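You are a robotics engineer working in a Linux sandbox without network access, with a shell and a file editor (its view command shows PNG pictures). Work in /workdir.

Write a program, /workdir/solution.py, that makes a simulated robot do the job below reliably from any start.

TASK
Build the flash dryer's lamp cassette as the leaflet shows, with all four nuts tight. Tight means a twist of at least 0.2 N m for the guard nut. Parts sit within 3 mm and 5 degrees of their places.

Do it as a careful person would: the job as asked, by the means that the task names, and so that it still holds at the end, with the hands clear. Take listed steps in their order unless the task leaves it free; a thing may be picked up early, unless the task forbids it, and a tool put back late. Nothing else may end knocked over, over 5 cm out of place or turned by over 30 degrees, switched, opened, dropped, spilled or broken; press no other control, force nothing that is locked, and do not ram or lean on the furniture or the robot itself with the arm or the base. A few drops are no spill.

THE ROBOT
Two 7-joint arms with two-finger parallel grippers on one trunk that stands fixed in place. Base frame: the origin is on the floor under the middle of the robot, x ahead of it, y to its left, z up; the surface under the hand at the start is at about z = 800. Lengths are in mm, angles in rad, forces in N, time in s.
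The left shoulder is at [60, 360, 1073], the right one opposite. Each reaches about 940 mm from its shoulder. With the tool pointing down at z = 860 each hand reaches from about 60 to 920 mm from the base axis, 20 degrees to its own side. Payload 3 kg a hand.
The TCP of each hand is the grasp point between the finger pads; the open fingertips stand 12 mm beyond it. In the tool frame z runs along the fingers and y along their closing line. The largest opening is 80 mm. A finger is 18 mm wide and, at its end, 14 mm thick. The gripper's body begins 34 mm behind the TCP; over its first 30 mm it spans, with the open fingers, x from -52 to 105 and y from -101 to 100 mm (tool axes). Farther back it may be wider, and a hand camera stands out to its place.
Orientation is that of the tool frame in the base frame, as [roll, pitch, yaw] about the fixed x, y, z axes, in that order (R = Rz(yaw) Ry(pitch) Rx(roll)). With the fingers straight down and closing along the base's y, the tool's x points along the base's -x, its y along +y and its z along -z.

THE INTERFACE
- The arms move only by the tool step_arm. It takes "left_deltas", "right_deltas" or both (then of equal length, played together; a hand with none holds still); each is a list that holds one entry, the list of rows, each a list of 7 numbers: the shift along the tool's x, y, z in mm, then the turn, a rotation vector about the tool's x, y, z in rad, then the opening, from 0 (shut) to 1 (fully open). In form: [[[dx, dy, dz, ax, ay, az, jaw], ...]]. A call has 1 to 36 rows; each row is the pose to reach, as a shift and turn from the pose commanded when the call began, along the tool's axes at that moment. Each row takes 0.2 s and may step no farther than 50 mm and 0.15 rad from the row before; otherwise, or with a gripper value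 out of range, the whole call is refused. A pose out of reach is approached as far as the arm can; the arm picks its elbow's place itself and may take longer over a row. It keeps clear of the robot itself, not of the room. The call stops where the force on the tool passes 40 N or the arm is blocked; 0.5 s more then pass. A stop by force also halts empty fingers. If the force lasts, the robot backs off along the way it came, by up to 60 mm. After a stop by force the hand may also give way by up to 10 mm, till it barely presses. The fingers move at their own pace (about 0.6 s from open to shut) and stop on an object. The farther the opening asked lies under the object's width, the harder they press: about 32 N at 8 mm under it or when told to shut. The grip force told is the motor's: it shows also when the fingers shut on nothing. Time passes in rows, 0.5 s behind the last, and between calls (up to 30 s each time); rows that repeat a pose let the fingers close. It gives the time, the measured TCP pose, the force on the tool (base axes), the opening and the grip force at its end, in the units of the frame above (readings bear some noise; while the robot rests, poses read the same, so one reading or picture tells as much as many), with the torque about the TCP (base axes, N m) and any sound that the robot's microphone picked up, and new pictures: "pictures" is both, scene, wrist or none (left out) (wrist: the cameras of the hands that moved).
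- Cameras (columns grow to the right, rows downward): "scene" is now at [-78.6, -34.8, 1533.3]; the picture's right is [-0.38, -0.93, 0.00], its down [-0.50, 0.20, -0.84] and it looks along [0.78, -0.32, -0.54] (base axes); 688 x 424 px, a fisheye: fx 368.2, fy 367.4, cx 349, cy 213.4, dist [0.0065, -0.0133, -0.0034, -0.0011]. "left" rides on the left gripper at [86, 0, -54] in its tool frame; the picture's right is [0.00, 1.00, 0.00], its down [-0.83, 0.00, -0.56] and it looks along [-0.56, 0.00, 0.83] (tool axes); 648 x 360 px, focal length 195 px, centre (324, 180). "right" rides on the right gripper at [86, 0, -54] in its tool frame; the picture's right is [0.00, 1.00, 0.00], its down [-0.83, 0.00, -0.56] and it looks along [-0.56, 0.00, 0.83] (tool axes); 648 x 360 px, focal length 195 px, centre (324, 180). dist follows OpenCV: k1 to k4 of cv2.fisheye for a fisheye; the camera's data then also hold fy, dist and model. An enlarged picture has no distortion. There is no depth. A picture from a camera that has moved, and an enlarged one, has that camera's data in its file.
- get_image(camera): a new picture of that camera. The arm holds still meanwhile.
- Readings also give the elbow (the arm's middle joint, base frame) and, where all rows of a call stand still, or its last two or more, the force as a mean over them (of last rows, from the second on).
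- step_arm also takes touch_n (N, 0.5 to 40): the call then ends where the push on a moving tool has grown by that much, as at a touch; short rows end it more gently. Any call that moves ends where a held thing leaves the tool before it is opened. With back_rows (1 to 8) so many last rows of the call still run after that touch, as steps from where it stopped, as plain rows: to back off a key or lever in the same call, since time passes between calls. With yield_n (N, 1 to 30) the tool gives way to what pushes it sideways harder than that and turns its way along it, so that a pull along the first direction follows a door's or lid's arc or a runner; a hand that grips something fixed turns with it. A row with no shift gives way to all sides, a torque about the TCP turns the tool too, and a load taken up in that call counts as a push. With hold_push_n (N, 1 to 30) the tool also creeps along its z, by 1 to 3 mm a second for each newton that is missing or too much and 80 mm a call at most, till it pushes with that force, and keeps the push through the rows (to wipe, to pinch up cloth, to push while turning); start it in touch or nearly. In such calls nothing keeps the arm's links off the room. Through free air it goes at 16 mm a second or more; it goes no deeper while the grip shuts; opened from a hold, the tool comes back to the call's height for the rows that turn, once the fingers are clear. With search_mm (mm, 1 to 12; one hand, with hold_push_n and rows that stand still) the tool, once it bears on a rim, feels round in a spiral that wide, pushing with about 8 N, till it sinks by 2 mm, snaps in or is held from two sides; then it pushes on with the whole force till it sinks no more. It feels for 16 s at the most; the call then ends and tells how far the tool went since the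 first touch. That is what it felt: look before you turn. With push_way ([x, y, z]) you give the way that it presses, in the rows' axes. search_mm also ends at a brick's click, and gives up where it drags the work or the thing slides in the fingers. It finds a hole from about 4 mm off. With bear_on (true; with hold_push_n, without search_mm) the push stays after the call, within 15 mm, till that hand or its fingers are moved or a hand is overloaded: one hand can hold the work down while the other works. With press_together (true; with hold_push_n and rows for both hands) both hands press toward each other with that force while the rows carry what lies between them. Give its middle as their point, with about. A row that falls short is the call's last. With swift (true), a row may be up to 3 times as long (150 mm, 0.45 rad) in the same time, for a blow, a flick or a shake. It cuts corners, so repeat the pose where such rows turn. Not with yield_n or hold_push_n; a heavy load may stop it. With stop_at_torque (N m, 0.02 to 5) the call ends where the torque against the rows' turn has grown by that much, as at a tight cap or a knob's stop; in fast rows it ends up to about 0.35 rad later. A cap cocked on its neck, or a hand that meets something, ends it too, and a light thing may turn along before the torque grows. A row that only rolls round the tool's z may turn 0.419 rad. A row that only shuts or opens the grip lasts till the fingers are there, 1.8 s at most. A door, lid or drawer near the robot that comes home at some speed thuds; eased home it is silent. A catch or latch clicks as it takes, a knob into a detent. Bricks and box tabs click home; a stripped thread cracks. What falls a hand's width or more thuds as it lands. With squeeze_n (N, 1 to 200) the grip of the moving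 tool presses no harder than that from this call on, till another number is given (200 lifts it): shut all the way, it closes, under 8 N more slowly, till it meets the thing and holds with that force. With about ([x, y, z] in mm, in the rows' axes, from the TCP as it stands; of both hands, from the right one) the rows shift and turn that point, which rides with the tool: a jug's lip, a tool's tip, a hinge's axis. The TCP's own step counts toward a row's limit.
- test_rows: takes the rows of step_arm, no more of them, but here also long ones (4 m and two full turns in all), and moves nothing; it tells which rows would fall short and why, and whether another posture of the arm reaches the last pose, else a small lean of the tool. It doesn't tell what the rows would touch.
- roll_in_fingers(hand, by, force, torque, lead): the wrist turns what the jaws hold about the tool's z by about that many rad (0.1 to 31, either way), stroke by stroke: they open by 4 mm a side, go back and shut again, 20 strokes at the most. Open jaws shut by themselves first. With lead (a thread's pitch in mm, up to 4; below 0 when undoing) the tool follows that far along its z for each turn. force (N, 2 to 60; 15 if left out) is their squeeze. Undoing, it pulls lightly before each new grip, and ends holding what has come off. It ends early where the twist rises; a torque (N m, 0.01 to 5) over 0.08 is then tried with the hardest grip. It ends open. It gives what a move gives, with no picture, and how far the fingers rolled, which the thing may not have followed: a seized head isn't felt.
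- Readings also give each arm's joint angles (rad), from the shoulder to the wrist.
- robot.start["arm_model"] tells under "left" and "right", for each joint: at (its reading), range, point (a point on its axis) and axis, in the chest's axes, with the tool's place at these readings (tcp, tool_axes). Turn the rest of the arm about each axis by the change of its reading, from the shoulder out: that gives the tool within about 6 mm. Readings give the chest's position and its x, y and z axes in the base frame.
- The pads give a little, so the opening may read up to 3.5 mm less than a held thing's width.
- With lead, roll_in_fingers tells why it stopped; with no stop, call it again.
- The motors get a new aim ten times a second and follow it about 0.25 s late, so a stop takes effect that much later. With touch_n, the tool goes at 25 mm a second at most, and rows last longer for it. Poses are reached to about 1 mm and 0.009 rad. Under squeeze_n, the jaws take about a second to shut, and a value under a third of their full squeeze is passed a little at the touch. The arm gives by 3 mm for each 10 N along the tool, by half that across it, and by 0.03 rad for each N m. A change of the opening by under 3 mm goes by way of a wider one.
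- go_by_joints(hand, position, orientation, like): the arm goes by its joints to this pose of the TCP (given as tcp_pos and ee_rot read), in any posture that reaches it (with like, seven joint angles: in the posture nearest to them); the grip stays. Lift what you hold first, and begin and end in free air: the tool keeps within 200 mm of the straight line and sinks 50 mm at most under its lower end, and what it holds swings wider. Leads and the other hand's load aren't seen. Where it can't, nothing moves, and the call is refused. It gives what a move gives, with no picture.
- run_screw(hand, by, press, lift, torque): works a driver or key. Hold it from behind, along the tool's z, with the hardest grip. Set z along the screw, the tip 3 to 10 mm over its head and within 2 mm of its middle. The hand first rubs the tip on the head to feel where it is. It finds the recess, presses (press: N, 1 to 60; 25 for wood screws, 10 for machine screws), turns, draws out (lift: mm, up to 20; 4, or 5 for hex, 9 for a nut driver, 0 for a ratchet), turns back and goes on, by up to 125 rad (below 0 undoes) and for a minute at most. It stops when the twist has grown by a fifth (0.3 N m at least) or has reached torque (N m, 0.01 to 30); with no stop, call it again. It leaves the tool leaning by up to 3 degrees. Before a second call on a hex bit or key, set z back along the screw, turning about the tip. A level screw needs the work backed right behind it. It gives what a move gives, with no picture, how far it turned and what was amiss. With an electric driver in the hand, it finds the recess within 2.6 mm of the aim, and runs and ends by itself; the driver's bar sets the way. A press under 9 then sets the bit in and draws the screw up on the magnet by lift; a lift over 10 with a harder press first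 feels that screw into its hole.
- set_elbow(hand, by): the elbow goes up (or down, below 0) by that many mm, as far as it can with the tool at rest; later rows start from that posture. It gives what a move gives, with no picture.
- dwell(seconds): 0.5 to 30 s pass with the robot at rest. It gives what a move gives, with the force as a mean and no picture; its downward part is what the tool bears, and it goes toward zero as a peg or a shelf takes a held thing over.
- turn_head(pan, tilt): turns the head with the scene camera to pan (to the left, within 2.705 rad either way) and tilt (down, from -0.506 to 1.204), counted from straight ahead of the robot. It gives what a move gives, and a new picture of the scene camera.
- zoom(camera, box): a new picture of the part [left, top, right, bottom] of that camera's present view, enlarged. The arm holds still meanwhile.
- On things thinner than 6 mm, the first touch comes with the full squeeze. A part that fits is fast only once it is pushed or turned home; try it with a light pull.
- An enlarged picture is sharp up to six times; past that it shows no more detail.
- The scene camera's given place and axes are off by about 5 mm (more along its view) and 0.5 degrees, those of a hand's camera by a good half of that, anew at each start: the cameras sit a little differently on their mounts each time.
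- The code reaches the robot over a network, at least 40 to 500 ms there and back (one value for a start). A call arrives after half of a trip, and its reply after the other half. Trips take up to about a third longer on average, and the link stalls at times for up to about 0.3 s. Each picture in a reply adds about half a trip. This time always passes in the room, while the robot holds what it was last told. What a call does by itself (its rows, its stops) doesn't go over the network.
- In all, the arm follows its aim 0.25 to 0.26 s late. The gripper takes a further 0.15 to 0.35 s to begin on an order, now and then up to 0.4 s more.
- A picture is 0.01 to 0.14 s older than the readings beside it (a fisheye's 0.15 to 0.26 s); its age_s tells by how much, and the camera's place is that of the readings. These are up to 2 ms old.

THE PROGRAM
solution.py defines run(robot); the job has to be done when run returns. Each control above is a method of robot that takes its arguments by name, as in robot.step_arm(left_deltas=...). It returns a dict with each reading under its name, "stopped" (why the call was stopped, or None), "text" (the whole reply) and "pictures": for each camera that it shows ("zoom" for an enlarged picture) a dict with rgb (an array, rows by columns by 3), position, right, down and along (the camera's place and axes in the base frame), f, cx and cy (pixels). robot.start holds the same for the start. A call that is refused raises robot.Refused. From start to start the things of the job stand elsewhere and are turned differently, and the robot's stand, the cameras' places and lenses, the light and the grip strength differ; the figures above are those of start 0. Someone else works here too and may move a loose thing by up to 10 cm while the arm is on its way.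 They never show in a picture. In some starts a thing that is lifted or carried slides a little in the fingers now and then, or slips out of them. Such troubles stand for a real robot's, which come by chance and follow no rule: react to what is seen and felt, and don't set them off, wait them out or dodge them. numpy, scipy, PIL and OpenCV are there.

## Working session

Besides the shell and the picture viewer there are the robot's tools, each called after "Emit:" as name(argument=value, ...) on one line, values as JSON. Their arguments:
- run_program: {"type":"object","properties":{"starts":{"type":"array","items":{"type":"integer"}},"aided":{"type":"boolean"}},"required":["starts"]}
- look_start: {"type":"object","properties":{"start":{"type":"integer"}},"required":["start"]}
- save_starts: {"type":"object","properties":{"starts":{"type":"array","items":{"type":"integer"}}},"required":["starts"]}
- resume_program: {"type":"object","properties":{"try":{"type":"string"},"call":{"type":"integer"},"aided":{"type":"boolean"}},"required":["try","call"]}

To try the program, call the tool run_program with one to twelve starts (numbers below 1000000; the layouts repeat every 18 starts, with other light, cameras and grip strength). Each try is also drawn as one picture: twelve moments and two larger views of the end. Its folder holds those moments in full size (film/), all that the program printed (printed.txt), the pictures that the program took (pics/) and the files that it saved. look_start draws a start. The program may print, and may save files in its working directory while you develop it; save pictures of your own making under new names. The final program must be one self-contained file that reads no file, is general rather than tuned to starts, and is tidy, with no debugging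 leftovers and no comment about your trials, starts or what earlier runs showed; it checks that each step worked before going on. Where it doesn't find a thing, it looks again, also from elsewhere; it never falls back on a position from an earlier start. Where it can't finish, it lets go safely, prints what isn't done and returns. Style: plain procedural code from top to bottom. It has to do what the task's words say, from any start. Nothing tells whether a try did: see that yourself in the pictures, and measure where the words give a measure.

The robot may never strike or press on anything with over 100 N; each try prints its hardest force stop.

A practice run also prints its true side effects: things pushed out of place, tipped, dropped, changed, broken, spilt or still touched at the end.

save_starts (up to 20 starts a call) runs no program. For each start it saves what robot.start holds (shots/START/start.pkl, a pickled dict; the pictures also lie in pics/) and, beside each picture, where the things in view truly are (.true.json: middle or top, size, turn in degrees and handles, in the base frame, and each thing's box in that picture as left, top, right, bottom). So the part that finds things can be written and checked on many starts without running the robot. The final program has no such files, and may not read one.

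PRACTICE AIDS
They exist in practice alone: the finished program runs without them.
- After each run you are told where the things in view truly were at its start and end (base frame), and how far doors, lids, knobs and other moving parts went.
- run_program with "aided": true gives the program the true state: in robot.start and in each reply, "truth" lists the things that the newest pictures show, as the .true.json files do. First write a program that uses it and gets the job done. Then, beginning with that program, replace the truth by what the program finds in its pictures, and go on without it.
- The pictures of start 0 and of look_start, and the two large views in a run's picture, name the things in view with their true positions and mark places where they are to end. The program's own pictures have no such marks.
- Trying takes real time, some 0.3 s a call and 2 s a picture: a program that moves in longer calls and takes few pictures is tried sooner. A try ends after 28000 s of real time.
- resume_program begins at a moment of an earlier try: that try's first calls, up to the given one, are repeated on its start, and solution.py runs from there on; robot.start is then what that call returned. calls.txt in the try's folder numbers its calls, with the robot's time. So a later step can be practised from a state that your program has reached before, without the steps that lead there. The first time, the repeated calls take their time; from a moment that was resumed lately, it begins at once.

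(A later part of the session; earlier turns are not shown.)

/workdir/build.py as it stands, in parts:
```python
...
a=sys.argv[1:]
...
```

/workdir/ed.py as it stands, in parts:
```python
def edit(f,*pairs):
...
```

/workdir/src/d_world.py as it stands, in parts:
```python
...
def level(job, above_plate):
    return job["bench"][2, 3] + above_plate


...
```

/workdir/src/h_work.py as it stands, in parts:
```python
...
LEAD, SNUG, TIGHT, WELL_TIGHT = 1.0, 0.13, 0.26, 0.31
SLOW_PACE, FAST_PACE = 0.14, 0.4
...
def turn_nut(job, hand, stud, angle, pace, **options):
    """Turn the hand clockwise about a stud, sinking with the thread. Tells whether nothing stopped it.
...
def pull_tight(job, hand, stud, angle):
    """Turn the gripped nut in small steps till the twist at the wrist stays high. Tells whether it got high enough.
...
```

```bash
cd /workdir && cat ed.py && python3 - <<'E'
from ed import edit
edit('h',
'''    """Run a nut down with a light grip, stroke by stroke, and pull it tight with a firm one."""
''','''    """Run a nut down with a light grip, stroke by stroke, and pull it tight with a firm one.

    It has to stand the twist from two grips; from four if by the count of its turns it is not yet down.
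    """
''',
'''    snug = False
    for _ in range(int(60 / angle) + 4):''','''    snug, pulls = False, 0
    for _ in range(int(60 / angle) + 8):''',
'''            snug = nut["tight"] = pull_tight(job, hand, stud, min(angle, 1.2))
        elif gripped:
            snug = not turn_nut(job, hand, stud, angle, FAST_PACE, stop_at_torque=SNUG)
''','''            snug = pull_tight(job, hand, stud, min(angle, 1.2))
            pulls += snug
            nut["tight"] = snug and pulls >= (2 if stud[2] < level(job, 51) else 4)
        elif gripped:
            snug = not turn_nut(job, hand, stud, angle, FAST_PACE, stop_at_torque=SNUG)
            pulls = pulls if snug else 0
''')
E
cat src/d_world.py
```

```text
def edit(f,*pairs):
    import glob
    p=glob.glob('/workdir/src/%s_*.py'%f)[0] if len(f)==1 else f;s=open(p).read()
    for a,b in zip(pairs[::2],pairs[1::2]):
        if isinstance(a,tuple):
            i=s.index(a[0]);j=s.index(a[1],i+1) if a[1] else len(s);s=s[:i]+b+s[j:]
        else:
            assert s.count(a)==1,(s.count(a),a);s=s.replace(a,b)
    open(p,'w').write(s)


# ---------------------------------------------------------------- the height map

MAP_CORNER, MAP_SIZE = np.array([-330.0, -620.0]), (850, 1240)


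def cells_of(job, points):
    """The cells of the height map (1 mm each) under the points."""
    cells = np.round(points[..., :2] - job["bench"][:2, 3] - MAP_CORNER).astype(int)
    return np.clip(cells[..., 0], 0, MAP_SIZE[0] - 1), np.clip(cells[..., 1], 0, MAP_SIZE[1] - 1)


def level(job, above_plate):
    return job["bench"][2, 3] + above_plate


def stamp(job, heights, shape, T):
    """Raise the height map to the top of a thing."""
    rows, columns = cells_of(job, carry(T, shape["skin"]))
    window = np.s_[rows.min():rows.max() + 1, columns.min():columns.max() + 1]
    flat = np.mgrid[window].reshape(2, -1).T + job["bench"][:2, 3] + MAP_CORNER
    sky = carry(inverse(T), np.column_stack([flat, np.full(len(flat), level(job, 400))]))
    top = level(job, 400) - 500 * first_hit(shape, sky, np.tile(-500 * T[2, :3], (len(sky), 1)))
    heights[window] = np.maximum(heights[window], top.reshape(heights[window].shape))


def fixed_heights(job):
    """The height map of the bench without any parts."""
    heights = np.full(MAP_SIZE, level(job, -100), np.float32)
    for box in jig_blocks():
        stamp(job, heights, model(blocks=[box]), job["bench"])
    stamp(job, heights, CASSETTE, job["bench"])
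    stamp(job, heights, LEAFLET, job["leaflet"])
    return heights


def terrain(job, *without):
    """The height map with all known parts but these. Its widened copies are kept with it."""
    heights = job["fixed"].copy()
    for part in job["parts"]:
        if not any(part is other for other in without):
            stamp(job, heights, SHAPES[part["kind"]], part["pose"])
    return {0: heights}


def headroom(job, ground, points, margin):
    """How far each point lies over the ground, once that is widened (or narrowed) by margin."""
    if margin not in ground:
        ground[margin] = (cv2.dilate if margin > 0 else cv2.erode)(ground[0], disc(abs(margin)))
    return points[..., 2] - ground[margin][cells_of(job, points)]


def obstacles(job, near, without=None):
    """The known things that could hide something at this pose."""
    things = [(SHAPES[part["kind"]], part["pose"]) for part in job["parts"] if part is not without]
    things += [(CASSETTE, job["bench"]), (BOARD_ALONE, job["bench"])]
    return [(shape, T) for shape, T in things if distance(T, near) < shape["radius"] + 130]


def rests_along(job, ground, shape, T, eye):
    """The poses on the line of sight at which a model rests on the ground, the lowest first."""
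    way = (T[:3, 3] - eye) / (T[2, 3] - eye[2])
    skin = carry(T, shape["skin"])
    rises = np.arange(level(job, TABLE_TOP), level(job, 60), 0.5) - skin[:, 2].min()
    free = (headroom(job, ground, skin + rises[:, None, None] * way, -3) > -0.3).all(1)
    rests = free & ~np.append(False, free[:-1])
    return [shifted(T, rise * way) for rise in rises[rests]] or [T]


# ---------------------------------------------------------------- finding the parts

COUNTS = dict(guard=1, bar=2, lamp=4, nut=4, saddle=8)
SMALL = ("saddle", "nut")
CORES = dict({kind: cloud([box + [[1], [-1]] for box in shape["blocks"]], 5)
              for kind, shape in SHAPES.items() if shape["blocks"]},
             lamp=0.7 * SHAPES["lamp"]["skin"], nut=0.7 * SHAPES["nut"]["skin"])
GRID = 2.0
FLAT, FREE = (3, 3, 1e-3, 1e-5, 1e-5, 0.15), (3, 3, 3, 0.2, 0.2, 0.2)


def tints(rgb):
    """Log brightness, redness and blueness."""
    red, green, blue = np.moveaxis(np.log(rgb.astype(np.float32) + 6), -1, 0)
    return np.stack([green, red - green, blue - green], -1)


def likeness(kind, tint):
    """From 0 to 1, how much a tint, taken against the board's, is that of a kind of thing."""
    light, red, blue = np.moveaxis(tint, -1, 0)
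    if kind == "plate":
        tests = [(-0.17 - red) / 0.05, (blue - 0.24) / 0.05, (light + 0.5) / 0.15]
    elif kind == "guard":
        tests = [(blue - 0.13) / 0.07, (0.1 - abs(red + 0.14)) / 0.04, (light + 0.8) / 0.2]
    elif kind == "bar":
        tests = [(-0.7 - light) / 0.3, blue / 0.15]
    elif kind == "lamp":
        tests = [(red - 0.25) / 0.15, (blue + 2.2 * red) / 0.2]
    elif kind == "nut":
        tests = [(-blue - 1.6 * red - 0.12) / 0.15, (red + 0.15) / 0.05]
    else:
        tests = [(light - 0.18) / 0.25, (blue - 0.1) / 0.07]
    return np.clip(np.min(tests, axis=0), 0, 1)


def top_view(views, corner, size, z):
    """The level plane at z as the views show it: its points, their tints, and which are seen."""
    flat = np.moveaxis(np.mgrid[0:size[0]:GRID, 0:size[1]:GRID], 0, -1) + corner
    points = np.dstack([flat, np.full(flat.shape[:2], z)])
    rgb, seen = np.zeros(points.shape, np.uint8), np.zeros(flat.shape[:2], bool)
    for view in views:
        pixels = project(view, points)
        inside = in_picture(view, pixels)
        rgb[inside] = sample(cv2.GaussianBlur(view["rgb"], (0, 0), 1), pixels)[inside]
        seen |= inside
    return points, tints(rgb), seen


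def stencil(boxes, yaw, rim):
    """A filter that answers 1 to filled rectangles (x and y spans) with an empty rim around them."""
    half = int((max(np.linalg.norm(np.abs(box).max(1)) for box in boxes) + rim) / GRID) + 1
    cells = np.moveaxis(np.mgrid[-half:half + 1, -half:half + 1], 0, -1) * GRID @ pose(turn=yaw * UP)[:2, :2]
    inside = np.zeros(cells.shape[:2], np.float32)
    for box in boxes:
        low, high = np.transpose(box)
        inside[((cells >= low) & (cells <= high)).all(-1)] = 1
    around = cv2.dilate(inside, disc(int(rim / GRID))) - cv2.dilate(inside, disc(int(rim / GRID / 2)))
    return inside / inside.sum() - 0.7 * around / around.sum()


def best_fits(like, boxes, yaws, rim):
    """For each cell, the best answer of the stencil and the yaw that gives it."""
    answers = np.array([cv2.filter2D(like, -1, stencil(boxes, yaw, rim), borderType=cv2.BORDER_CONSTANT)
                        for yaw in yaws])
    return answers.max(0), np.asarray(yaws)[answers.argmax(0)]


def peak(values):
    return np.unravel_index(values.argmax(), values.shape)


def footprint(kind):
    """The rectangles that a part fills from above, the yaws to try, and the least answer worth a look."""
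    if kind in SMALL:
        return [((-10, 10), (-10, 10))], [0.0], 0.07
    if kind == "lamp":
        return [((-76, 76), (-6, 6))], np.arange(0, 180, 3) * DEG, 0.3
    return [box.T[:2] for box in SHAPES[kind]["blocks"]], np.arange(0, 180, 3) * DEG, 0.3


def resting_turns(kind):
    """The ways in which a small part can lie on a flat surface, at all yaws."""
    if kind == "nut":
        lies = [((0, 0, 0), 15), ((180, 0, 0), 15)] + [((tilt, 0, 0), 360) for tilt in (20, 38, 57, 90, 120, 150)]
    else:
        lies = [((0, 0, 0), 180), ((180, 0, 0), 180), ((90, 0, 0), 360), ((0, 90, 0), 360)]
    return [pose(turn=yaw * DEG * UP) @ pose(turn=np.array(tip) * DEG)
            for tip, whole in lies for yaw in range(0, whole, 15 if kind == "nut" else 10)]


def leaning_turns():
    """The ways in which a saddle can lean on an edge."""
    leans = [pose(turn=28 * DEG * axis) for axis in ring((0, 0, 0), UP, 1, 8)]
    return [lean @ T for lean in leans for T in resting_turns("saddle")[::2]]


def merit(views, shape, T, others):
    share, count = agreement(views, shape, T, others, 0.6)
    return (share - 0.5) * count


def best_refined(views, shape, poses, leeway, others):
    """The best fit near any of the poses; of two that are about as good, the lower one."""
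    fits = [refine(views, shape, T, leeway, reaches, others)
            for T in poses for reaches in ((2.5, 1.8, 1.2, 0.8), (1.0, 0.8))]
    return max(fits, key=lambda T: merit(views, shape, T, others) - T[2, 3] / 5)


def showing(views, shape, T):
    return [view for view in views if in_picture(view, project(view, carry(T, shape["skin"]))).mean() > 0.15]


def fit_small(job, ground, views, kind, place):
    """The pose of a saddle or nut that is seen from one side near this place."""
    shape, eye = SHAPES[kind], views[0]["pose"][:3, 3]
    T = rests_along(job, ground, shape, pose(place), eye)[0]
    views = [min(views, key=lambda view: abs(project(view, place) - np.divide(view["rgb"].shape[1::-1], 2)).max())]
    others = obstacles(job, T)
    sight = pose_of_axes(place, (0, 1, 0), place - eye)
    shifts = lattice((1.5 * sight[:3, 0], 9), (1.5 * sight[:3, 1], 7))
    found = search(views, shape, [T @ turn for turn in resting_turns(kind)], shifts, 1.2, others)
    T = best_refined(views, shape, found[:5], (3, 3, 1, 0.1, 0.1, 0.15), others)
    uneven = np.ptp(headroom(job, ground, T[:3, 3] + lattice((3 * X, 9), (3 * Y, 9)), 0)) > 3
    if kind == "saddle" and uneven and agreement(views, shape, T, others, 0.6)[0] < 0.85:
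        shifts = lattice((1.5 * sight[:3, 0], 6), (1.5 * sight[:3, 1], 7))
        found = search(views, shape, [pose(T[:3, 3]) @ turn for turn in leaning_turns()], shifts, 1.6, others)
        T = best_refined(views, shape, found[:6] + [T], (3, 3, 1, 0.2, 0.2, 0.2), others)
    return best_refined(views, shape, rests_along(job, ground, shape, T, eye), FLAT, others)


def fit_long(job, ground, views, kind, place, yaw):
    """The pose of a lamp, a bar or the guard that is seen from one side near this place and yaw."""
    shape, eye, T = SHAPES[kind], views[0]["pose"][:3, 3], pose(place, yaw * UP)
    views, others = showing(views, shape, T), obstacles(job, T)
    if not views:
        return T
    poses = [P for k in range(-3, 4) for P in rests_along(job, ground, shape, turned(T, k * DEG * UP), eye)]
    poses = products([T, *poses], turns_about(X, (0, 90) if kind == "bar" else (0,)))
    found = search(views, shape, poses, lattice((1.5 * T[:3, 0], 9), (1.5 * T[:3, 1], 7)), 1.2, others)
    T = best_refined(views, shape, found[:5], FLAT, others)
    return best_refined(views, shape, rests_along(job, ground, shape, T, eye), FLAT, others)


def board_tint(job, view):
    """The board's tint in a wide view. Other things are told by how their tints differ from it."""
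    points, tint, seen = top_view([view], job["bench"][:2, 3] + BOARD[0, :2], np.ptp(BOARD, axis=0), level(job, -8))
    beside = abs(carry(inverse(job["bench"]), points)).max(2) > 130
    return np.median(tint[seen & beside], axis=0)


def colouring(views, kind, T, others):
    """How much the pictures have a part's colour where it would show."""
    likes = []
    for view in views:
        eye, points = view["pose"][:3, 3], carry(T, CORES[kind])
        pixels = project(view, points)
        shown = in_picture(view, pixels) & ~hidden(points, eye, [*view["fingers"], *others])
        likes += list(likeness(kind, tints(sample(view["rgb"], pixels[None])[0]) - view["board"])[shown])
    return np.mean(likes) if likes else 0.0


def is_there(views, kind, T, others):
    """Whether the pictures show such a part at this pose, by its edges and its colour."""
    share, edges = agreement(views, SHAPES[kind], T, others, 0.8)
    coloured = colouring(views, kind, T, others)
    trace('   there?', kind, T, share, edges, coloured)
    if kind == "saddle":
        return (share - 0.58) * min(edges, 150) > 10
    return edges > 25 and share > 0.4 and coloured > 0.1


def find_parts(job, views):
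    """Add the parts that these views, all from one place, show and that are not known yet."""
    points, tint, seen = top_view(views, job["bench"][:2, 3] + (-230, -520), (620, 1040), level(job, 4))
    eye, local = views[0]["pose"][:3, 3], carry(inverse(job["bench"]), points)
    tint -= views[0]["board"]
    shade = cv2.medianBlur(np.clip(-100 * tint[..., 0] * seen, 0, 50).astype(np.uint8), 31) / 100
    tint[..., 0] += 0.6 * shade
    on_table = eye + (points - eye) * (level(job, TABLE_TOP) - eye[2]) / (level(job, 4) - eye[2])
    seen &= (abs(local[..., 1]) < TABLE[1, 1]) & (local[..., 0] > TABLE[0, 0] - 10)

    def covered(shape, T):
        mask = hidden(on_table.reshape(-1, 3), eye, [(shape, T)]).reshape(seen.shape)
        return cv2.dilate(mask.astype(np.uint8), disc(1)) > 0

    busy = cv2.morphologyEx(tint[..., 0], cv2.MORPH_GRADIENT, disc(2)) > 0.15
    busy &= abs((abs(local[..., :2]) - REFLECTOR).max(2)) > 8
    known = [(SHAPES[part["kind"]], part["pose"]) for part in job["parts"]]
    for shape, T in [(LEAFLET, job["leaflet"]), *views[0]["fingers"], *known]:
        seen &= ~covered(shape, T)
    for kind, count in COUNTS.items():
        boxes, yaws, least = footprint(kind)
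        untried, answer, views = np.ones(seen.shape, bool), None, to_keep(views)
        for _ in range(count + 6):
            if len(parts_of(job, kind)) >= count:
                break
            if answer is None:
                like = likeness(kind, tint) * seen * (busy if kind == "saddle" else 1)
                answer, yaw = best_fits(like, boxes, yaws, 30 if kind in SMALL else 12)
            cell = peak(answer * untried)
            if answer[cell] < least:
                break
            untried &= np.linalg.norm(points - points[cell], axis=2) > 12
            if kind in SMALL:
                T = fit_small(job, terrain(job), views, kind, points[cell])
            else:
                T = fit_long(job, terrain(job), views, kind, points[cell], yaw[cell])
            trace('   candidate', kind, points[cell], answer[cell])
            if is_there(views, kind, T, obstacles(job, T)) and all(distance(T, P) > 5 for P in job["mistaken"]):
                shown = to_keep(showing(views, SHAPES[kind], T))
                job["parts"].append(dict(kind=kind, pose=T, views=shown, tries=0, detours=0))
                seen, answer = seen & ~covered(SHAPES[kind], T), None


def parts_of(job, kind):
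    return [part for part in job["parts"] if part["kind"] == kind]


def forget(job, part):
    job["parts"] = [other for other in job["parts"] if other is not part]


def sits_in(job, part, seat):
    """Whether a part is in this place. A nut is once it is started on its stud."""
    kind, off = seat[0], inverse(job["bench"] @ seat[1]) @ part["pose"]
    if kind != part["kind"] or np.hypot(*off[:2, 3]) > 2.8 or abs(off[2, 3]) > dict(saddle=2.2, nut=10).get(kind, 3.5):
        return False
    alike = SYMMETRIES[kind][(SYMMETRIES[kind] * off).sum((1, 2)).argmax()]
    return turn_between(off, alike) < (8 if kind == "nut" else 4) * DEG


def is_seated(job, part):
    return any(sits_in(job, part, seat) for seat in SEATS)


def open_seats(job):
    return [seat for seat in SEATS if not any(sits_in(job, part, seat) for part in job["parts"])]


def find_bench(view):
    """The rough pose of the cassette in a wide view, or None."""
    points, tint, seen = top_view([view], (350, -700), (750, 1400), TABLE_HEIGHT - TABLE_TOP)
    middle = seen & (abs(points[..., 0] - 700) < 180) & (abs(points[..., 1]) < 420)
    warm = middle & (tint[..., 2] < np.median(tint[middle][:, 2]))
    frame = [((-104, 104), (74, 114)), ((-104, 104), (-114, -74)), ((80, 104), (-74, 74)), ((-104, -80), (-74, 74))]
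    like = likeness("plate", tint - np.median(tint[warm], axis=0)) * seen
    answer, yaw = best_fits(like, frame, np.arange(-40, 41, 4) * DEG, 24)
    cell = peak(answer)
    trace('bench', answer[cell])
    if answer[cell] < 0.25:
        return None
    return refine([view], CASSETTE, pose(points[cell], yaw[cell] * UP), FLAT, (8, 6, 4, 3))


def find_leaflet(job, view):
    """The pose of the leaflet, which leans back behind the board, or None."""
    behind = [job["bench"] @ pose((270, 0, TABLE_TOP + 3), yaw * DEG * UP) @ pose(turn=(0, 29.4 * DEG, 0))
              for yaw in range(-30, 31, 2)]
    found = search([view], LEAFLET, behind, lattice(((6, 0, 0), 16), ((0, 6, 0), 30)), 7)
    fits = [refine([view], LEAFLET, T, (9, 9, 0.3, 0.003, 0.02, 0.05), (10, 6, 4, 2)) for T in found[:3]]
    T = max(fits, key=lambda T: agreement([view], LEAFLET, T, within=1.5)[0])
    trace('leaflet', agreement([view], LEAFLET, T, within=1.5), inverse(job['bench']) @ T)
    return T if agreement([view], LEAFLET, T, within=1.5)[0] > 0.5 else None
```

```bash
cd /workdir && cat src/g_plan.py
```

```text
# ---------------------------------------------------------------- choosing grips and places

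def grips_of(kind, closings, middle, pitches, depths, slides=(0,), shifts=(0,)):
    """Tool poses in a part's frame, each with its width and its cost.

    The fingers close along one of the closings and reach the middle at one of the depths (best first).
    Slides run along the part, shifts across the fingers. The tips must bite below a lamp's axis; where they
    barely do, they go right down to the ground.
    """
    hand = model(blocks=[box + [[-4], [4]] for box in HAND_BLOCKS])
    grips = []
    for number, ((closing, width), pitch) in enumerate(itertools.product(closings, pitches)):
        square = pose_of_axes(middle, closing, X if closing[2] else -UP)
        for depth, slide, shift in itertools.product(depths, slides, shifts):
            T = square @ pose((slide, 0, 0), (0, pitch * DEG, 0)) @ pose((shift, 0, -depth))
            skin = carry(inverse(T), SHAPES[kind]["skin"])
            clear = kind in SMALL or np.isinf(first_hit(hand, skin, np.tile(200 * UP, (len(skin), 1)))).all()
            bite = -carry(T, FINGER_CORNERS)[:, 2].min() if kind == "lamp" else np.inf
            if clear and bite > 1.5:
                cost = ((depth - depths[0]) / 4) ** 2 + (slide / 30) ** 2 + abs(shift) / 4 + 8 / bite
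                room = 0 if kind == "lamp" and depth > 9 else 1
                grips.append(dict(pose=T, width=width, cost=cost, room=room, family=(number, slide)))
    return grips


HAND_CORNERS = cloud(HAND_BLOCKS, 300)
FINGER_CORNERS = cloud(finger_blocks(0.01)[::3], 300)
ALL_ROUND = range(0, 360, 5)
GRIPS = dict(
    saddle=grips_of("saddle", [(X, 20), (Y, 24), (UP, 24), (-UP, 24)], (0, 0, 0), ALL_ROUND, (7, 10, 14),
                    shifts=(0, -4, 4)),
    nut=grips_of("nut", [(Y, 26)], (0, 0, 2.5), ALL_ROUND, (4, 6, 8, 10), shifts=(0, -3, 3)),
    lamp=grips_of("lamp", [(Y, 13)], (0, 0, 0), range(-40, 41, 5), (4, 7, 8.5, 10, 11.5), range(-66, 67, 22))
    + grips_of("lamp", [(Y, 10)], (0, 0, 0), range(-40, 41, 5), (7, 8.5, 10, 11.5), (-89, 89), (0, -5, 5)),
    bar=grips_of("bar", [(Y, 18)], (0, 0, 0), range(-30, 31, 5), (8.5, 10.5), range(-40, 41, 10))
    + grips_of("bar", [(UP, 10)], (0, 0, 0), range(60, 121, 10), (6, 9)),
    guard=grips_of("guard", [(X, 12)], (0, 0, 4), range(-35, 36, 5), (2, 5), range(-30, 31, 15)))
SETTING_TURNS = products(turns_about(UP, range(0, 360, 15)), DOWN @ turns_about(Y, range(-45, 46, 5)))
RELEASE_GAP, DETOUR_COST = 7.0, 5.0
PUSH_STOPS = (-5, 0, 10, 20, 30, 40, 50, 60)


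def rough_costs(job, ground, hand, tools, gap):
    """The strain of tool poses; inf also where a corner of the hand would lie in the ground."""
    costs = strain(job, hand, tools)
    fine = np.isfinite(costs)
    corners = np.vstack([spread(FINGER_CORNERS, gap), HAND_CORNERS])
    points = corners @ tools[fine][:, :3, :3].transpose(0, 2, 1) + tools[fine][:, None, :3, 3]
    costs[fine] += np.where(headroom(job, ground, points, 2).min(1) > -0.5, 0, np.inf)
    return costs


def cheapest_first(costs):
    return np.argsort(costs)[:np.isfinite(costs).sum()]


def free_spots(job, ground, kind):
    """Some points of the board that have room for a part and that both hands reach, with their costs."""
    bare = (abs(ground[0] - level(job, BOARD_TOP)) < 1.5).astype(np.uint8)
    outline = np.ones(np.ptp(SHAPES[kind]["skin"][:, :2], axis=0).astype(int), np.uint8)
    room = cv2.distanceTransform(cv2.erode(bare, outline) | cv2.erode(bare, outline.T), cv2.DIST_L2, 5)[::5, ::5]
    points = np.moveaxis(np.mgrid[0:MAP_SIZE[0]:5, 0:MAP_SIZE[1]:5], 0, -1) + job["bench"][:2, 3] + MAP_CORNER
    far = np.max([np.linalg.norm(points - shoulder(job, hand)[:2], axis=2) for hand in SIDES], axis=0)
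    costs = np.where(room > 5, np.maximum(38 - room, 0) / 6 + np.maximum(far - 760, 0) / 20 + far / 1000, np.inf)
    spots = []
    while len(spots) < 6 and np.isfinite(costs.min()):
        cell = peak(-costs)
        spots.append((np.append(points[cell], level(job, BOARD_TOP)), costs[cell]))
        costs[np.linalg.norm(points - points[cell], axis=2) < 50] = np.inf
    return spots


def put_aside(job, ground, hand, kind, grip, width, slack=0):
    """The best way to set a held part down on the board, as near to upright as it can be, or None.

    A part left on its side is best taken up again with its top toward the robot. The hand may lack slack mm of room.
    """
    turns = SETTING_TURNS @ pose(turn=-turn_of(grip))
    tips = np.arccos(np.minimum(abs(turns[:, 2, :3]).max(1), 1))
    costs = np.choose(1 - np.round(turns[:, 2, 2]).astype(int), (0, 9 + 3 * turns[:, 0, 2], 16))
    steady = tips < (26 if kind in SMALL else 4) * DEG
    turns, costs = turns[steady], (costs + (tips / (20 * DEG)) ** 2)[steady]
    turns[:, 2, 3] = -(SHAPES[kind]["skin"] @ turns[:, 2, :3].T).min(0)
    if "spots" not in ground:
        ground["spots"] = free_spots(job, ground, kind)
    places = products([pose(point) for point, _ in ground["spots"]], turns)
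    costs = np.add.outer([cost for _, cost in ground["spots"]], costs).ravel()
    tools = raised(places @ grip, slack)
    costs += rough_costs(job, ground, hand, tools, width + 2 * RELEASE_GAP)
    for k in cheapest_first(costs):
        below = carry(places[k], SHAPES[kind]["skin"]) * (1, 1, 0) + level(job, BOARD_TOP) * UP
        if (headroom(job, ground, below, 12).min() > -1.5 and headroom(job, ground, below, -3).max() < 1.5
                and room_for_hand(job, ground, hand, tools[k], width + 2 * RELEASE_GAP) > 1):
            return dict(place=places[k], seat=None, cost=costs[k] + DETOUR_COST)
    return None


def put_in(job, ground, hand, seat, grip, width, slack=0):
    """The best way to put a held part in its seat, or None. A nut must also be turned there."""
    places = job["bench"] @ seat[1] @ SYMMETRIES[seat[0]]
    angles, weight = ((0, -40, -80, -120), 5) if seat[0] == "nut" else ((0,), 2)
    tools = raised(places[:, None] @ turns_about(UP, angles) @ grip, slack)
    costs = weight * rough_costs(job, ground, hand, tools, width + RELEASE_GAP).mean(1)
    for k in cheapest_first(costs):
        if all(room_for_hand(job, ground, hand, T, width + RELEASE_GAP) > 1 for T in tools[k]):
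            return dict(place=places[k], seat=seat, cost=costs[k])
    return None


def ways_to_grip(job, ground, hand, kind, T):
    """For each grip and each way to take it on a part at T: the tool's pose, its cost and the part's width.

    A saddle may be gripped askew: it turns as the fingers shut.
    """
    skews = np.array((0, -12, 12, -24, 24) if kind == "saddle" else (0,)) * DEG
    lies = products([turned(T, skew * UP) for skew in skews], SYMMETRIES[kind])
    skews = np.repeat(abs(skews), len(SYMMETRIES[kind]))
    poses, costs, widths = (np.array([grip[key] for grip in GRIPS[kind]]) for key in ("pose", "cost", "width"))
    tools = lies @ poses[:, None]
    costs = rough_costs(job, ground, hand, tools, widths.max()) + np.add.outer(costs, 6 * skews)
    return tools, costs, np.add.outer(widths, 20 * skews)


def best_pick(job, ground, hand, grip, tools, costs, widths):
    """The cheapest way to take a grip with room for the open fingers: its cost, tool pose and opening."""
    best = (np.inf, None, None)
    for k in cheapest_first(costs):
        for spare, margin, extra in ((14, 4, 0), (10, 4, 0.4), (7, 3, 1), (6, 2, 2)):
            if costs[k] + extra < best[0] and all(room_for_hand(job, ground, hand, tools[k], gap, margin) > grip["room"]
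                                                  for gap in (widths[k] + spare, grip["width"])):
                best = (costs[k] + extra, tools[k], widths[k] + spare)
    return best


def can_grip(job, ground, kind, T):
    for hand in SIDES:
        tools, costs, widths = ways_to_grip(job, ground, hand, kind, T)
        for k in cheapest_first(costs.min(1)):
            if best_pick(job, ground, hand, GRIPS[kind][k], tools[k], costs[k], widths[k])[0] < np.inf:
                return True
    return False


def plan_move(job, ground, hand, part, seat, limit, near=None):
    """The best way under a limit of cost for a hand to bring a part to the seat or, without one, aside.

    A grip like the pose near is preferred.
    """
    kind, grips = part["kind"], GRIPS[part["kind"]]
    tools, costs, widths = ways_to_grip(job, ground, hand, kind, part["pose"])
    costs += 2 * part["tries"] + 0.5 * (hand != job["hand"]) + (0 if seat else 3 * part["detours"])
    if near is not None:
        costs += 0.3 * np.linalg.norm(tools[..., :3, 0] - near[:3, 0], axis=-1)
    best, served = None, set()
    for k in cheapest_first(costs.min(1)):
        grip = grips[k]
        if costs[k].min() + (0 if seat else DETOUR_COST) >= limit:
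            break
        if grip["family"] in served:
            continue
        if seat:
            put = put_in(job, ground, hand, seat, grip["pose"], grip["width"])
        else:
            put = put_aside(job, ground, hand, kind, grip["pose"], grip["width"])
        if put:
            cost, tool, opening = best_pick(job, ground, hand, grip, tools[k], costs[k], widths[k])
            if cost < costs[k].min() + 0.5:
                served.add(grip["family"])
            if cost + put["cost"] < limit:
                limit = cost + put["cost"]
                best = dict(hand=hand, part=part, tool=tool, opening=opening, grip=grip, seat=seat, cost=limit)
    return best


def best_move(job, parts, hands, seat=None, near=None):
    """The best move of any of these parts toward a seat, straight or by way of the board, or None."""
    grounds = [terrain(job, part) for part in parts]
    best = None
    for goal in (seat, None):
        for (part, ground), hand in itertools.product(zip(parts, grounds), hands):
            if goal is None or goal[0] == part["kind"]:
                best = plan_move(job, ground, hand, part, goal, best["cost"] if best else np.inf, near) or best
    return best


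def pushing_pose(yaw, lean, height):
    """A tool pose in which the shut fingers, moving along x, meet a thing of this height that stands at the origin."""
    T = tool_pose(np.zeros(3), yaw, lean)
    x, y, z = carry(T, FINGER_POINTS).T
    return shifted(T, (-x[z < z.min() + height].max(), -y[z < z.min() + 5].mean(), -z.min()))


def pushed_points(kind, T, way):
    """The piece of a part that the fingertips push on. The guard is drawn along by its foremost wire or rail."""
    if kind != "guard":
        return carry(T, SHAPES[kind]["skin"])
    pieces = [carry(T, cloud([block(*box.T[:2], (-10, box[1, 2]))], 300)) for box in SHAPES[kind]["blocks"]]
    return max(pieces, key=lambda piece: (piece @ way).min())


def best_push(job, ground, kind, at, way):
    """How the fingertips best push a part at this pose this way: the hand and its poses as far as it gets, or None."""
    skin, with_part = pushed_points(kind, at, way), {0: ground[0].copy()}
    stamp(job, with_part[0], SHAPES[kind], at)
    middle, height = (skin.min(0) + skin.max(0)) / 2, np.ptp(skin[:, 2])
    back = pose_of_axes(middle + way * ((skin - middle) @ way).min() + (2.5 - height / 2) * UP, np.cross(UP, way), UP)
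    width = np.ptp(skin @ back[:3, 1])
    leans = [np.zeros(3), *(lean for angle in range(5, 46, 5) for lean in ring((0, 0, 0), UP, angle * DEG, 12))]
    tools, flaws = [], []
    for yaw, lean in itertools.product(np.arange(0, 360, 30) * DEG, leans):
        T = pushing_pose(yaw, lean, height - 3)
        for aside in (0, -0.1, 0.1, -0.2, 0.2, -0.4, 0.4):
            tools.append(back @ shifted(T, aside * width * Y))
            flaws.append(4 * abs(np.sin(2 * yaw)) + 12 * abs(aside))
    best, limit = None, np.inf
    for hand in SIDES:
        costs = rough_costs(job, ground, hand, np.array(tools), SHUT) + flaws
        for k in cheapest_first(costs):
            if costs[k] - len(PUSH_STOPS) >= limit:
                break
            path = list(itertools.takewhile(
                lambda T: strain(job, hand, T) < np.inf and room_for_hand(job, ground, hand, T, SHUT) > 1,
                (shifted(tools[k], stop * way) for stop in PUSH_STOPS)))
            if len(path) > max(2, costs[k] - limit) and room_for_hand(job, with_part, hand, path[0], SHUT) > 1:
                best, limit = (hand, path), costs[k] - len(path)
    return best


def freeing_push(job, part):
    """The first push on the shortest way, straight or round one corner, to where a part can be gripped, or None."""
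    kind, ground = part["kind"], terrain(job, part)
    skin = carry(part["pose"], SHAPES[kind]["skin"])
    ways = (pose(turn=yaw_of(part["pose"]) * UP) @ turns_about(UP, (0, 90, 180, 270)))[:, :3, 0]
    pushes = [best_push(job, ground, kind, part["pose"], way) for way in ways]
    lengths = (10, 20, 40, 60, 80, *range(120, 441, 40))
    routes = itertools.product(lengths, (0, *lengths), [k for k in range(4) if pushes[k]], (1, 3))
    for first, second, k, turn in sorted(routes, key=lambda route: route[0] + 2 * route[1] + 80 * (route[1] > 0)):
        corner = first * ways[k]
        end = corner + second * ways[k - turn]
        route = np.vstack([np.linspace(0, corner, 12), np.linspace(corner, end, 12)])
        if (headroom(job, ground, skin + route[:, None], -3).min() > -2
                and headroom(job, ground, part["pose"][:3, 3] + end, -10) < 18
                and all(can_grip(job, ground, kind, shifted(part["pose"], end + 3 * way)) for way in ways)
                and (not second or best_push(job, ground, kind, shifted(part["pose"], corner), ways[k - turn]))):
            hand, path = pushes[k]
            return hand, path[:first // 10 + 2]
    return None
```

```bash
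cd /workdir && cat build.py && cat src/a_geom.py src/c_fit.py
```

```text
"""build.py final | dev [STOP_AT] | resume RUN CALL [STOP_AT]"""
import sys,glob,re
s=''.join(open(f).read() for f in sorted(glob.glob('/workdir/src/*.py')))
a=sys.argv[1:]
if a[0]=='final': s=re.sub(r'(?m)^ *trace(_\w+)?\(.*\n','',s)
else:
    res=None
    if a[0]=='resume': res=(glob.glob('/workdir/runs/%s*'%a[1])[0]+'/states.pkl',int(a[2]));a=a[2:]
    s="import os\nos.environ['OPENBLAS_NUM_THREADS']='1'\n"+s+'\nRESUME=%r\nSTOP_AT=%d\n'%(res,int(a[1]) if a[1:] else -1)+open('/workdir/devtail.py').read()
compile(s,'s','exec');open('/workdir/solution.py','w').write(s);print(s.count('\n'),'lines')
"""Build the lamp cassette: saddles, lamps, keeper bars, guard, nuts.

Lengths are in mm, angles in rad. A pose is a 4 x 4 matrix in the base frame.
Parts are found by fitting the edges of their models to the pictures.
"""
import itertools

import cv2
import numpy as np
from scipy.spatial.transform import Rotation

X, Y, UP = np.eye(3)
DEG = np.pi / 180


# ---------------------------------------------------------------- poses

def pose(place=(0, 0, 0), turn=(0, 0, 0)):
    """The pose with this place and this rotation vector."""
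    T = np.eye(4)
    T[:3, :3] = cv2.Rodrigues(np.array(turn, float))[0]
    T[:3, 3] = place
    return T


def pose_of_axes(place, y, z):
    """The pose with this z axis, and its y axis as near to y as it can be."""
    z = unit(z)
    x = unit(np.cross(y, z))
    T = np.eye(4)
    T[:3] = np.column_stack([x, np.cross(z, x), z, place])
    return T


def unit(v):
    v = np.asarray(v, float)
    return v / np.maximum(np.linalg.norm(v, axis=-1, keepdims=True), 1e-9)


def inverse(T):
    return np.linalg.inv(T)


def carry(T, points):
    return np.asarray(points, float) @ T[:3, :3].T + T[:3, 3]


def shifted(T, by):
    return pose(by) @ T


def raised(T, by):
    return shifted(T, by * UP)


def turned(T, turn, about=None):
    """T turned by a rotation vector of the base frame, about a point or its own place."""
    about = T[:3, 3] if about is None else about
    return pose(about, turn) @ shifted(T, -about)


def turn_of(T):
    return Rotation.from_matrix(T[:3, :3]).as_rotvec()


def yaw_of(T):
    return np.arctan2(T[1, 0], T[0, 0])


def angle_between(a, b):
    return np.arccos(np.clip(unit(a) @ unit(b), -1, 1))


def wrapped(angle):
    return (angle + np.pi) % (2 * np.pi) - np.pi


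def turn_between(A, B):
    return np.linalg.norm(turn_of(inverse(A) @ B))


def righting(T):
    """The least turn that sets one of a pose's axes upright."""
    axis = T[:3, abs(T[2, :3]).argmax()]
    axis = axis * np.sign(axis[2])
    return unit(np.cross(axis, UP)) * angle_between(axis, UP)


def distance(A, B):
    return np.linalg.norm(A[:3, 3] - B[:3, 3])


def turns_about(axis, degrees):
    return np.array([pose(turn=angle * DEG * axis) for angle in degrees])


def products(first, second):
    """Each pose of the first list times each of the second."""
    return (np.array(first)[:, None] @ second).reshape(-1, 4, 4)


def between(A, B, share):
    """The pose at this share of the straight way from A to B."""
    T = A @ pose(turn=share * turn_of(inverse(A) @ B))
    T[:3, 3] = A[:3, 3] + share * (B[:3, 3] - A[:3, 3])
    return T


# ---------------------------------------------------------------- models

def block(x, y, z):
    """A box, given by its span along each axis."""
    return np.sort(np.array([x, y, z], float), axis=1).T


def span(middle, width):
    return middle - width / 2, middle + width / 2


def rod(start, end, radius):
    return np.array(start, float), np.array(end, float), radius


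def loop(corners):
    corners = np.array(corners, float)
    return list(zip(corners, np.roll(corners, -1, axis=0)))


def prism_lines(corners, along):
    corners = np.array(corners, float)
    return loop(corners) + loop(corners + along) + [(c, c + along) for c in corners]


def block_lines(box):
    (x0, y0, z0), (x1, y1, z1) = box
    return prism_lines([(x0, y0, z0), (x1, y0, z0), (x1, y1, z0), (x0, y1, z0)], (0, 0, z1 - z0))


def ring(middle, axis, radius, count=24):
    axes = pose_of_axes(middle, np.roll(axis, 1), axis)
    a = np.arange(count) * 2 * np.pi / count
    return carry(axes, radius * np.column_stack([np.cos(a), np.sin(a), 0 * a]))


def along_lines(lines, step):
    """Points spread along the lines, and the line's direction at each."""
    points, ways = [np.zeros((0, 3))], [np.zeros((0, 3))]
    for a, b in lines:
        count = max(1, round(np.linalg.norm(b - a) / step))
        points.append(a + np.outer((np.arange(count) + 0.5) / count, b - a))
        ways.append(np.tile(unit(b - a), (count, 1)))
    return np.vstack(points), np.vstack(ways)


def model(lines=(), blocks=(), rods=(), step=1.5, flank_step=None):
    """Sharp edges to look for, and solids that hide edges and stand in the hand's way."""
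    points, ways = along_lines(lines, step)
    outline = [line for box in blocks for line in block_lines(box)]
    for start, end, radius in rods:
        outline += prism_lines(ring(start, unit(end - start), radius, 12), end - start)
    skin = np.vstack([along_lines(outline, 2)[0], [start for start, _ in outline]])
    return dict(points=points, ways=ways, blocks=list(blocks), rods=list(rods), step=step,
                flank_step=flank_step or step, skin=skin, radius=np.linalg.norm(skin, axis=1).max())


def cloud(blocks, step):
    """Points all over the faces of some boxes."""
    faces = []
    for low, high in blocks:
        lines = [np.linspace(a, b, int((b - a) / step) + 2) for a, b in zip(low, high)]
        grid = np.array(list(itertools.product(*lines)))
        faces.append(grid[((grid == low) | (grid == high)).any(1)])
    return np.vstack(faces)


def first_hit(shape, points, way):
    """At which share of its way from each point a ray meets the model's solids (inf: never)."""
    hit = np.full(len(points), np.inf)
    steep = np.where(abs(way) < 1e-9, 1e-9, way).T
    spans = []
    for low, high in shape["blocks"]:
        a, b = (low + 0.1 - points).T / steep, (high - 0.1 - points).T / steep
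        spans.append((np.minimum(a, b, order="C").max(0), np.maximum(a, b, order="C").min(0)))
    for start, end, radius in shape["rods"]:
        axis, length = unit(end - start), np.linalg.norm(end - start)
        at, rate = (points - start) @ axis, way @ axis + 1e-9
        off, drift = points - start - np.outer(at, axis), way - np.outer(rate, axis)
        square = (drift * drift).sum(1) + 1e-9
        nearest = -(off * drift).sum(1) / square
        half = nearest ** 2 - ((off * off).sum(1) - (0.98 * radius - 0.1) ** 2) / square
        half = np.sqrt(np.maximum(half, 0))
        a, b = (0.1 - at) / rate, (length - 0.1 - at) / rate
        spans.append((np.maximum(nearest - half, np.minimum(a, b)), np.minimum(nearest + half, np.maximum(a, b))))
    for enter, leave in spans:
        enter = np.maximum(enter, 0)
        hit = np.where(enter < np.minimum(leave, 1), np.minimum(hit, enter), hit)
    return hit


def disc(radius):
    return cv2.getStructuringElement(cv2.MORPH_ELLIPSE, (2 * radius + 1, 2 * radius + 1))


# ---------------------------------------------------------------- fitting models to pictures

def project(view, points):
    """Pixel positions (array indices) of points of the base frame."""
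    local = (np.asarray(points, float) - view["pose"][:3, 3]) @ view["pose"][:3, :3]
    return view["centre"] + view["f"] * local[..., :2] / np.maximum(local[..., 2:], 1.0)


def pixels_per_mm(view, point):
    return view["f"] / max((point - view["pose"][:3, 3]) @ view["pose"][:3, 2], 1.0)


def own_edges(shape, eye):
    """The edge points that a model shows to the eye, one to a spot, with their directions (model's frame)."""
    flanks = []
    for start, end, radius in shape["rods"]:
        axis = unit(end - start)
        off = eye - start - axis * ((eye - start) @ axis)
        lean = min(radius / max(np.linalg.norm(off), 1e-6), 1.0)
        for side in (-1, 1):
            out = radius * (lean * unit(off) + side * np.sqrt(1 - lean ** 2) * np.cross(axis, unit(off)))
            flanks.append((start + out, end + out))
    points, ways = along_lines(flanks, shape["flank_step"])
    points, ways = np.vstack([shape["points"], points]), np.vstack([shape["ways"], ways])
    shown = np.flatnonzero(np.isinf(first_hit(shape, points + unit(eye - points), eye - points)))
    sight = pose_of_axes(eye, (0.5, 0.8, 0.3), eye)[:3, :2] * np.linalg.norm(eye)
    spots = np.floor(unit(points[shown] - eye) @ sight / shape["step"]) @ (1, 1e4)
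    shown = np.sort(shown[np.unique(spots, return_index=True)[1]])
    return points[shown], ways[shown]


def hidden(points, eye, things):
    """Which points lie behind one of the things (pairs of model and pose)."""
    behind = np.zeros(len(points), bool)
    for shape, T in things:
        local = carry(inverse(T), points)
        way = carry(inverse(T), eye) - local
        near = np.linalg.norm(np.cross(local, unit(way)), axis=1) < shape["radius"]
        if near.any():
            behind[near] |= np.isfinite(first_hit(shape, local[near], way[near]))
    return behind


def in_picture(view, pixels):
    height, width = view["rgb"].shape[:2]
    return (pixels > 3).all(-1) & (pixels < (width - 4, height - 4)).all(-1)


def shown_edges(view, shape, T, others=()):
    """The model's edge points that lie in the picture, behind neither the hand nor other things."""
    eye = view["pose"][:3, 3]
    points, ways = own_edges(shape, carry(inverse(T), eye))
    placed = carry(T, points)
    shown = in_picture(view, project(view, placed))
    shown[shown] = ~hidden(placed[shown], eye, [*view["fingers"], *others])
    return points[shown], ways[shown]


def edge_pixels(view, T, points, ways):
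    """Where edge points fall in the picture, and the direction across the edge there."""
    pixels = project(view, carry(T, points))
    along = unit(project(view, carry(T, points + 0.1 * ways)) - pixels)
    return pixels, along[:, ::-1] * (-1, 1)


def gradients(view, blur, linear=False):
    """Slopes along columns and rows of the picture's log colours, or of its light itself."""
    if (blur, linear) not in view["slopes"]:
        smooth = cv2.GaussianBlur(view["rgb"].astype(np.float32) ** (2 if linear else 1), (0, 0), blur)
        smooth = smooth if linear else np.log(smooth + 25)
        view["slopes"][blur, linear] = [cv2.Scharr(smooth, cv2.CV_32F, *d, scale=1 / 32) for d in ((1, 0), (0, 1))]
    return view["slopes"][blur, linear]


def to_keep(views):
    """Copies of views without the bulky slopes that were worked out for them."""
    return [dict(view, slopes={}) for view in views]


def sample(image, pixels):
    pixels = pixels.astype(np.float32)
    return cv2.remap(image, pixels[..., 0], pixels[..., 1], cv2.INTER_LINEAR)


def edge_strength(view, pixels, across, linear):
    """How strong an edge of the given direction is at pixels (edge points x trials x 2)."""
    gx, gy = (sample(g, pixels) for g in gradients(view, 1.0, linear))
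    nx, ny = across.astype(np.float32).T[:, :, None, None]
    with_it, against = gx * nx + gy * ny, gy * nx - gx * ny
    size = np.sqrt(np.einsum("ijk,ijk->ij", with_it, with_it))
    return np.maximum(size - 1.5 * np.sqrt(np.einsum("ijk,ijk->ij", against, against)), 0)


def match_edges(view, shape, T, reach, others, exact):
    """Pair the model's edge points with the picture's edges within reach (mm) of them.

    Log colours tell which edge it is. The light itself tells its exact place, since lenses blur that evenly.
    """
    points, ways = shown_edges(view, shape, T, others)
    if len(points) == 0:
        return dict(points=points, found=np.zeros((0, 2)), across=np.zeros((0, 2)), weight=np.zeros(0), reach=1)
    pixels, across = edge_pixels(view, T, points, ways)
    reach = max(2.0, reach * pixels_per_mm(view, carry(T, points.mean(0))))
    steps, each = np.arange(-int(reach) - 3, int(reach) + 4), np.arange(len(points))
    trials = pixels[:, None] + steps[:, None] * across[:, None]
    strength, light = (edge_strength(view, trials, across, linear) for linear in (False, exact))
    middle = strength[:, 3:-3]
    merit = (middle >= strength[:, 2:-4]) * (middle > strength[:, 4:-2]) * middle / (middle + 0.04)
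    best = (merit * np.exp(-(steps[3:-3] / reach) ** 2)).argmax(1)
    top = best + 3
    for _ in range(2):
        top = top + np.argmax([light[each, top + k] for k in (-1, 0, 1)], axis=0) - 1
    left, middle, right = (light[each, top + k] for k in (-1, 0, 1))
    offset = steps[top] + np.clip(0.5 * (right - left) / np.maximum(2 * middle - left - right, 1e-6), -0.5, 0.5)
    return dict(points=points, found=pixels + offset[:, None] * across, across=across, weight=merit[each, best],
                reach=reach)


def misses(view, T, match):
    return ((project(view, carry(T, match["points"])) - match["found"]) * match["across"]).sum(1)


def adjust(scene_at, leeway, reaches, others=()):
    """Find the numbers x for which the (view, model, pose) triples of scene_at(x) fit best.

    leeway tells how far each number is expected to lie from zero.
    """
    leeway = np.array(leeway, float)
    x = np.zeros(len(leeway))
    for reach in reaches:
        matches = [match_edges(view, shape, T, reach, others, True) for view, shape, T in scene_at(x)]
        weight = np.concatenate([m["weight"] for m in matches])
        scale = np.concatenate([np.full(len(m["weight"]), 0.3 * m["reach"]) for m in matches])

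        def all_misses(x):
            return np.concatenate([misses(view, T, m) for (view, _, T), m in zip(scene_at(x), matches)])

        start = all_misses(x)
        slope = np.column_stack([(all_misses(x + 0.01 * d) - start) / 0.01 for d in np.diag(leeway)])
        step = np.zeros(len(x))
        for _ in range(6):
            trust = weight / (scale ** 2 + (start + slope @ step) ** 2) / 4
            step = -np.linalg.solve(slope.T * trust @ slope + np.eye(len(x)), slope.T * trust @ start + x / leeway)
        x = x + step * leeway
    return x


def agreement(views, shape, T, others=(), within=0.5):
    """The share of the model's visible edges that the pictures show, and their number."""
    hits = []
    for view in views:
        match = match_edges(view, shape, T, 2 * within, others, False)
        hits.append((abs(misses(view, T, match)) < match["reach"] / 2) * np.minimum(match["weight"] / 0.3, 1))
    hits = np.concatenate(hits)
    return hits.sum() / max(len(hits), 1), len(hits)


def refine(views, shape, T, leeway, reaches, others=(), frame=None):
    """The pose near T that fits the pictures; leeway is for shifts and turns along a frame's or the base's axes."""
    frame = pose(T[:3, 3]) if frame is None else frame
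    inside = inverse(frame) @ T

    def moved(x):
        return frame @ pose(x[:3], x[3:]) @ inside

    return moved(adjust(lambda x: [(view, shape, moved(x)) for view in views], leeway, reaches, others))


def edge_maps(view, spread):
    """For each of 12 directions, how clear an edge (0 to 255) lies within spread pixels."""
    if ("maps", spread) not in view["slopes"]:
        gx, gy = gradients(view, 1.0 if spread < 4 else 2.0)
        xx, xy, yy = (gx * gx).sum(2), (gx * gy).sum(2), (gy * gy).sum(2)
        turns = [(float(np.cos(a)), float(np.sin(a))) for a in np.arange(12) * np.pi / 12]
        sizes = [np.sqrt(abs(c * c * xx + 2 * c * s * xy + s * s * yy)) for c, s in turns]
        maps = [np.maximum(sizes[k] - 1.5 * sizes[k - 6], 0) for k in range(12)]
        maps = [cv2.dilate((255 * m / (m + 0.02)).astype(np.uint8), disc(spread // 2)) for m in maps]
        view["slopes"]["maps", spread] = np.array([cv2.GaussianBlur(m, (0, 0), 0.3 + spread / 4) for m in maps])
    return view["slopes"]["maps", spread]


def search(views, shape, poses, shifts, slack, others=()):
    """Each pose at its best shift, the best fit first. Edges may lie about slack mm off."""
    results = []
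    maps = [edge_maps(view, int(slack * pixels_per_mm(view, poses[0][:3, 3]))) for view in views]
    for T in poses:
        score = np.zeros(len(shifts))
        for view, clear in zip(views, maps):
            points, ways = shown_edges(view, shape, T, others)
            across = edge_pixels(view, T, points[::2], ways[::2])[1]
            direction = np.round(np.arctan2(across[:, 1], across[:, 0]) * 12 / np.pi).astype(int) % 12
            pixels = project(view, carry(T, points[::2]) + shifts[:, None]) + 0.5
            pixels = np.clip(pixels, 0, (clear.shape[2] - 1, clear.shape[1] - 1)).astype(int)
            score += (clear[direction, pixels[..., 1], pixels[..., 0]] / 255 - 0.3).sum(1)
        results.append((score.max(), shifted(T, shifts[score.argmax()])))
    return [T for _, T in sorted(results, key=lambda result: -result[0])]


def lattice(*axes):
    """All sums of whole multiples of steps; each axis is a step and the largest multiple."""
    counts = itertools.product(*[range(-count, count + 1) for _, count in axes])
    return np.array(list(counts)) @ np.array([step for step, _ in axes], float)
```

```bash
cd /workdir && python3 build.py final && wc solution.py && awk 'length>120{print FILENAME": "FNR}' solution.py; python3 -m pyflakes solution.py 2>&1 | head; grep -n "trace" solution.py; python3 - <<'E'
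import ast,re,collections
s=open('/workdir/solution.py').read(); t=ast.parse(s)
names=collections.Counter(n.id for n in ast.walk(t) if isinstance(n,ast.Name) and isinstance(n.ctx,ast.Load))
for n in t.body:
    if isinstance(n,ast.FunctionDef):
        if not names[n.name]: print('unused fn',n.name)
        st={x.id for x in ast.walk(n) if isinstance(x,ast.Name) and isinstance(x.ctx,ast.Store)}|{a.arg for a in n.args.args}
        ld={x.id for x in ast.walk(n) if isinstance(x,ast.Name) and isinstance(x.ctx,ast.Load)}
        if st-ld-{'_'}: print(n.name,'unused vars',st-ld-{'_'})
    if isinstance(n,ast.Assign):
        for x in ast.walk(n.targets[0]):
            if isinstance(x,ast.Name) and not names[x.id]: print('unused const',x.id)
E
```

```text
1998 lines
 1998 12282 92568 solution.py
python3.13: No module named pyflakes
unused fn run
```

```bash
cd /workdir && nproc && python3 build.py dev
```

```text
2
2075 lines
```

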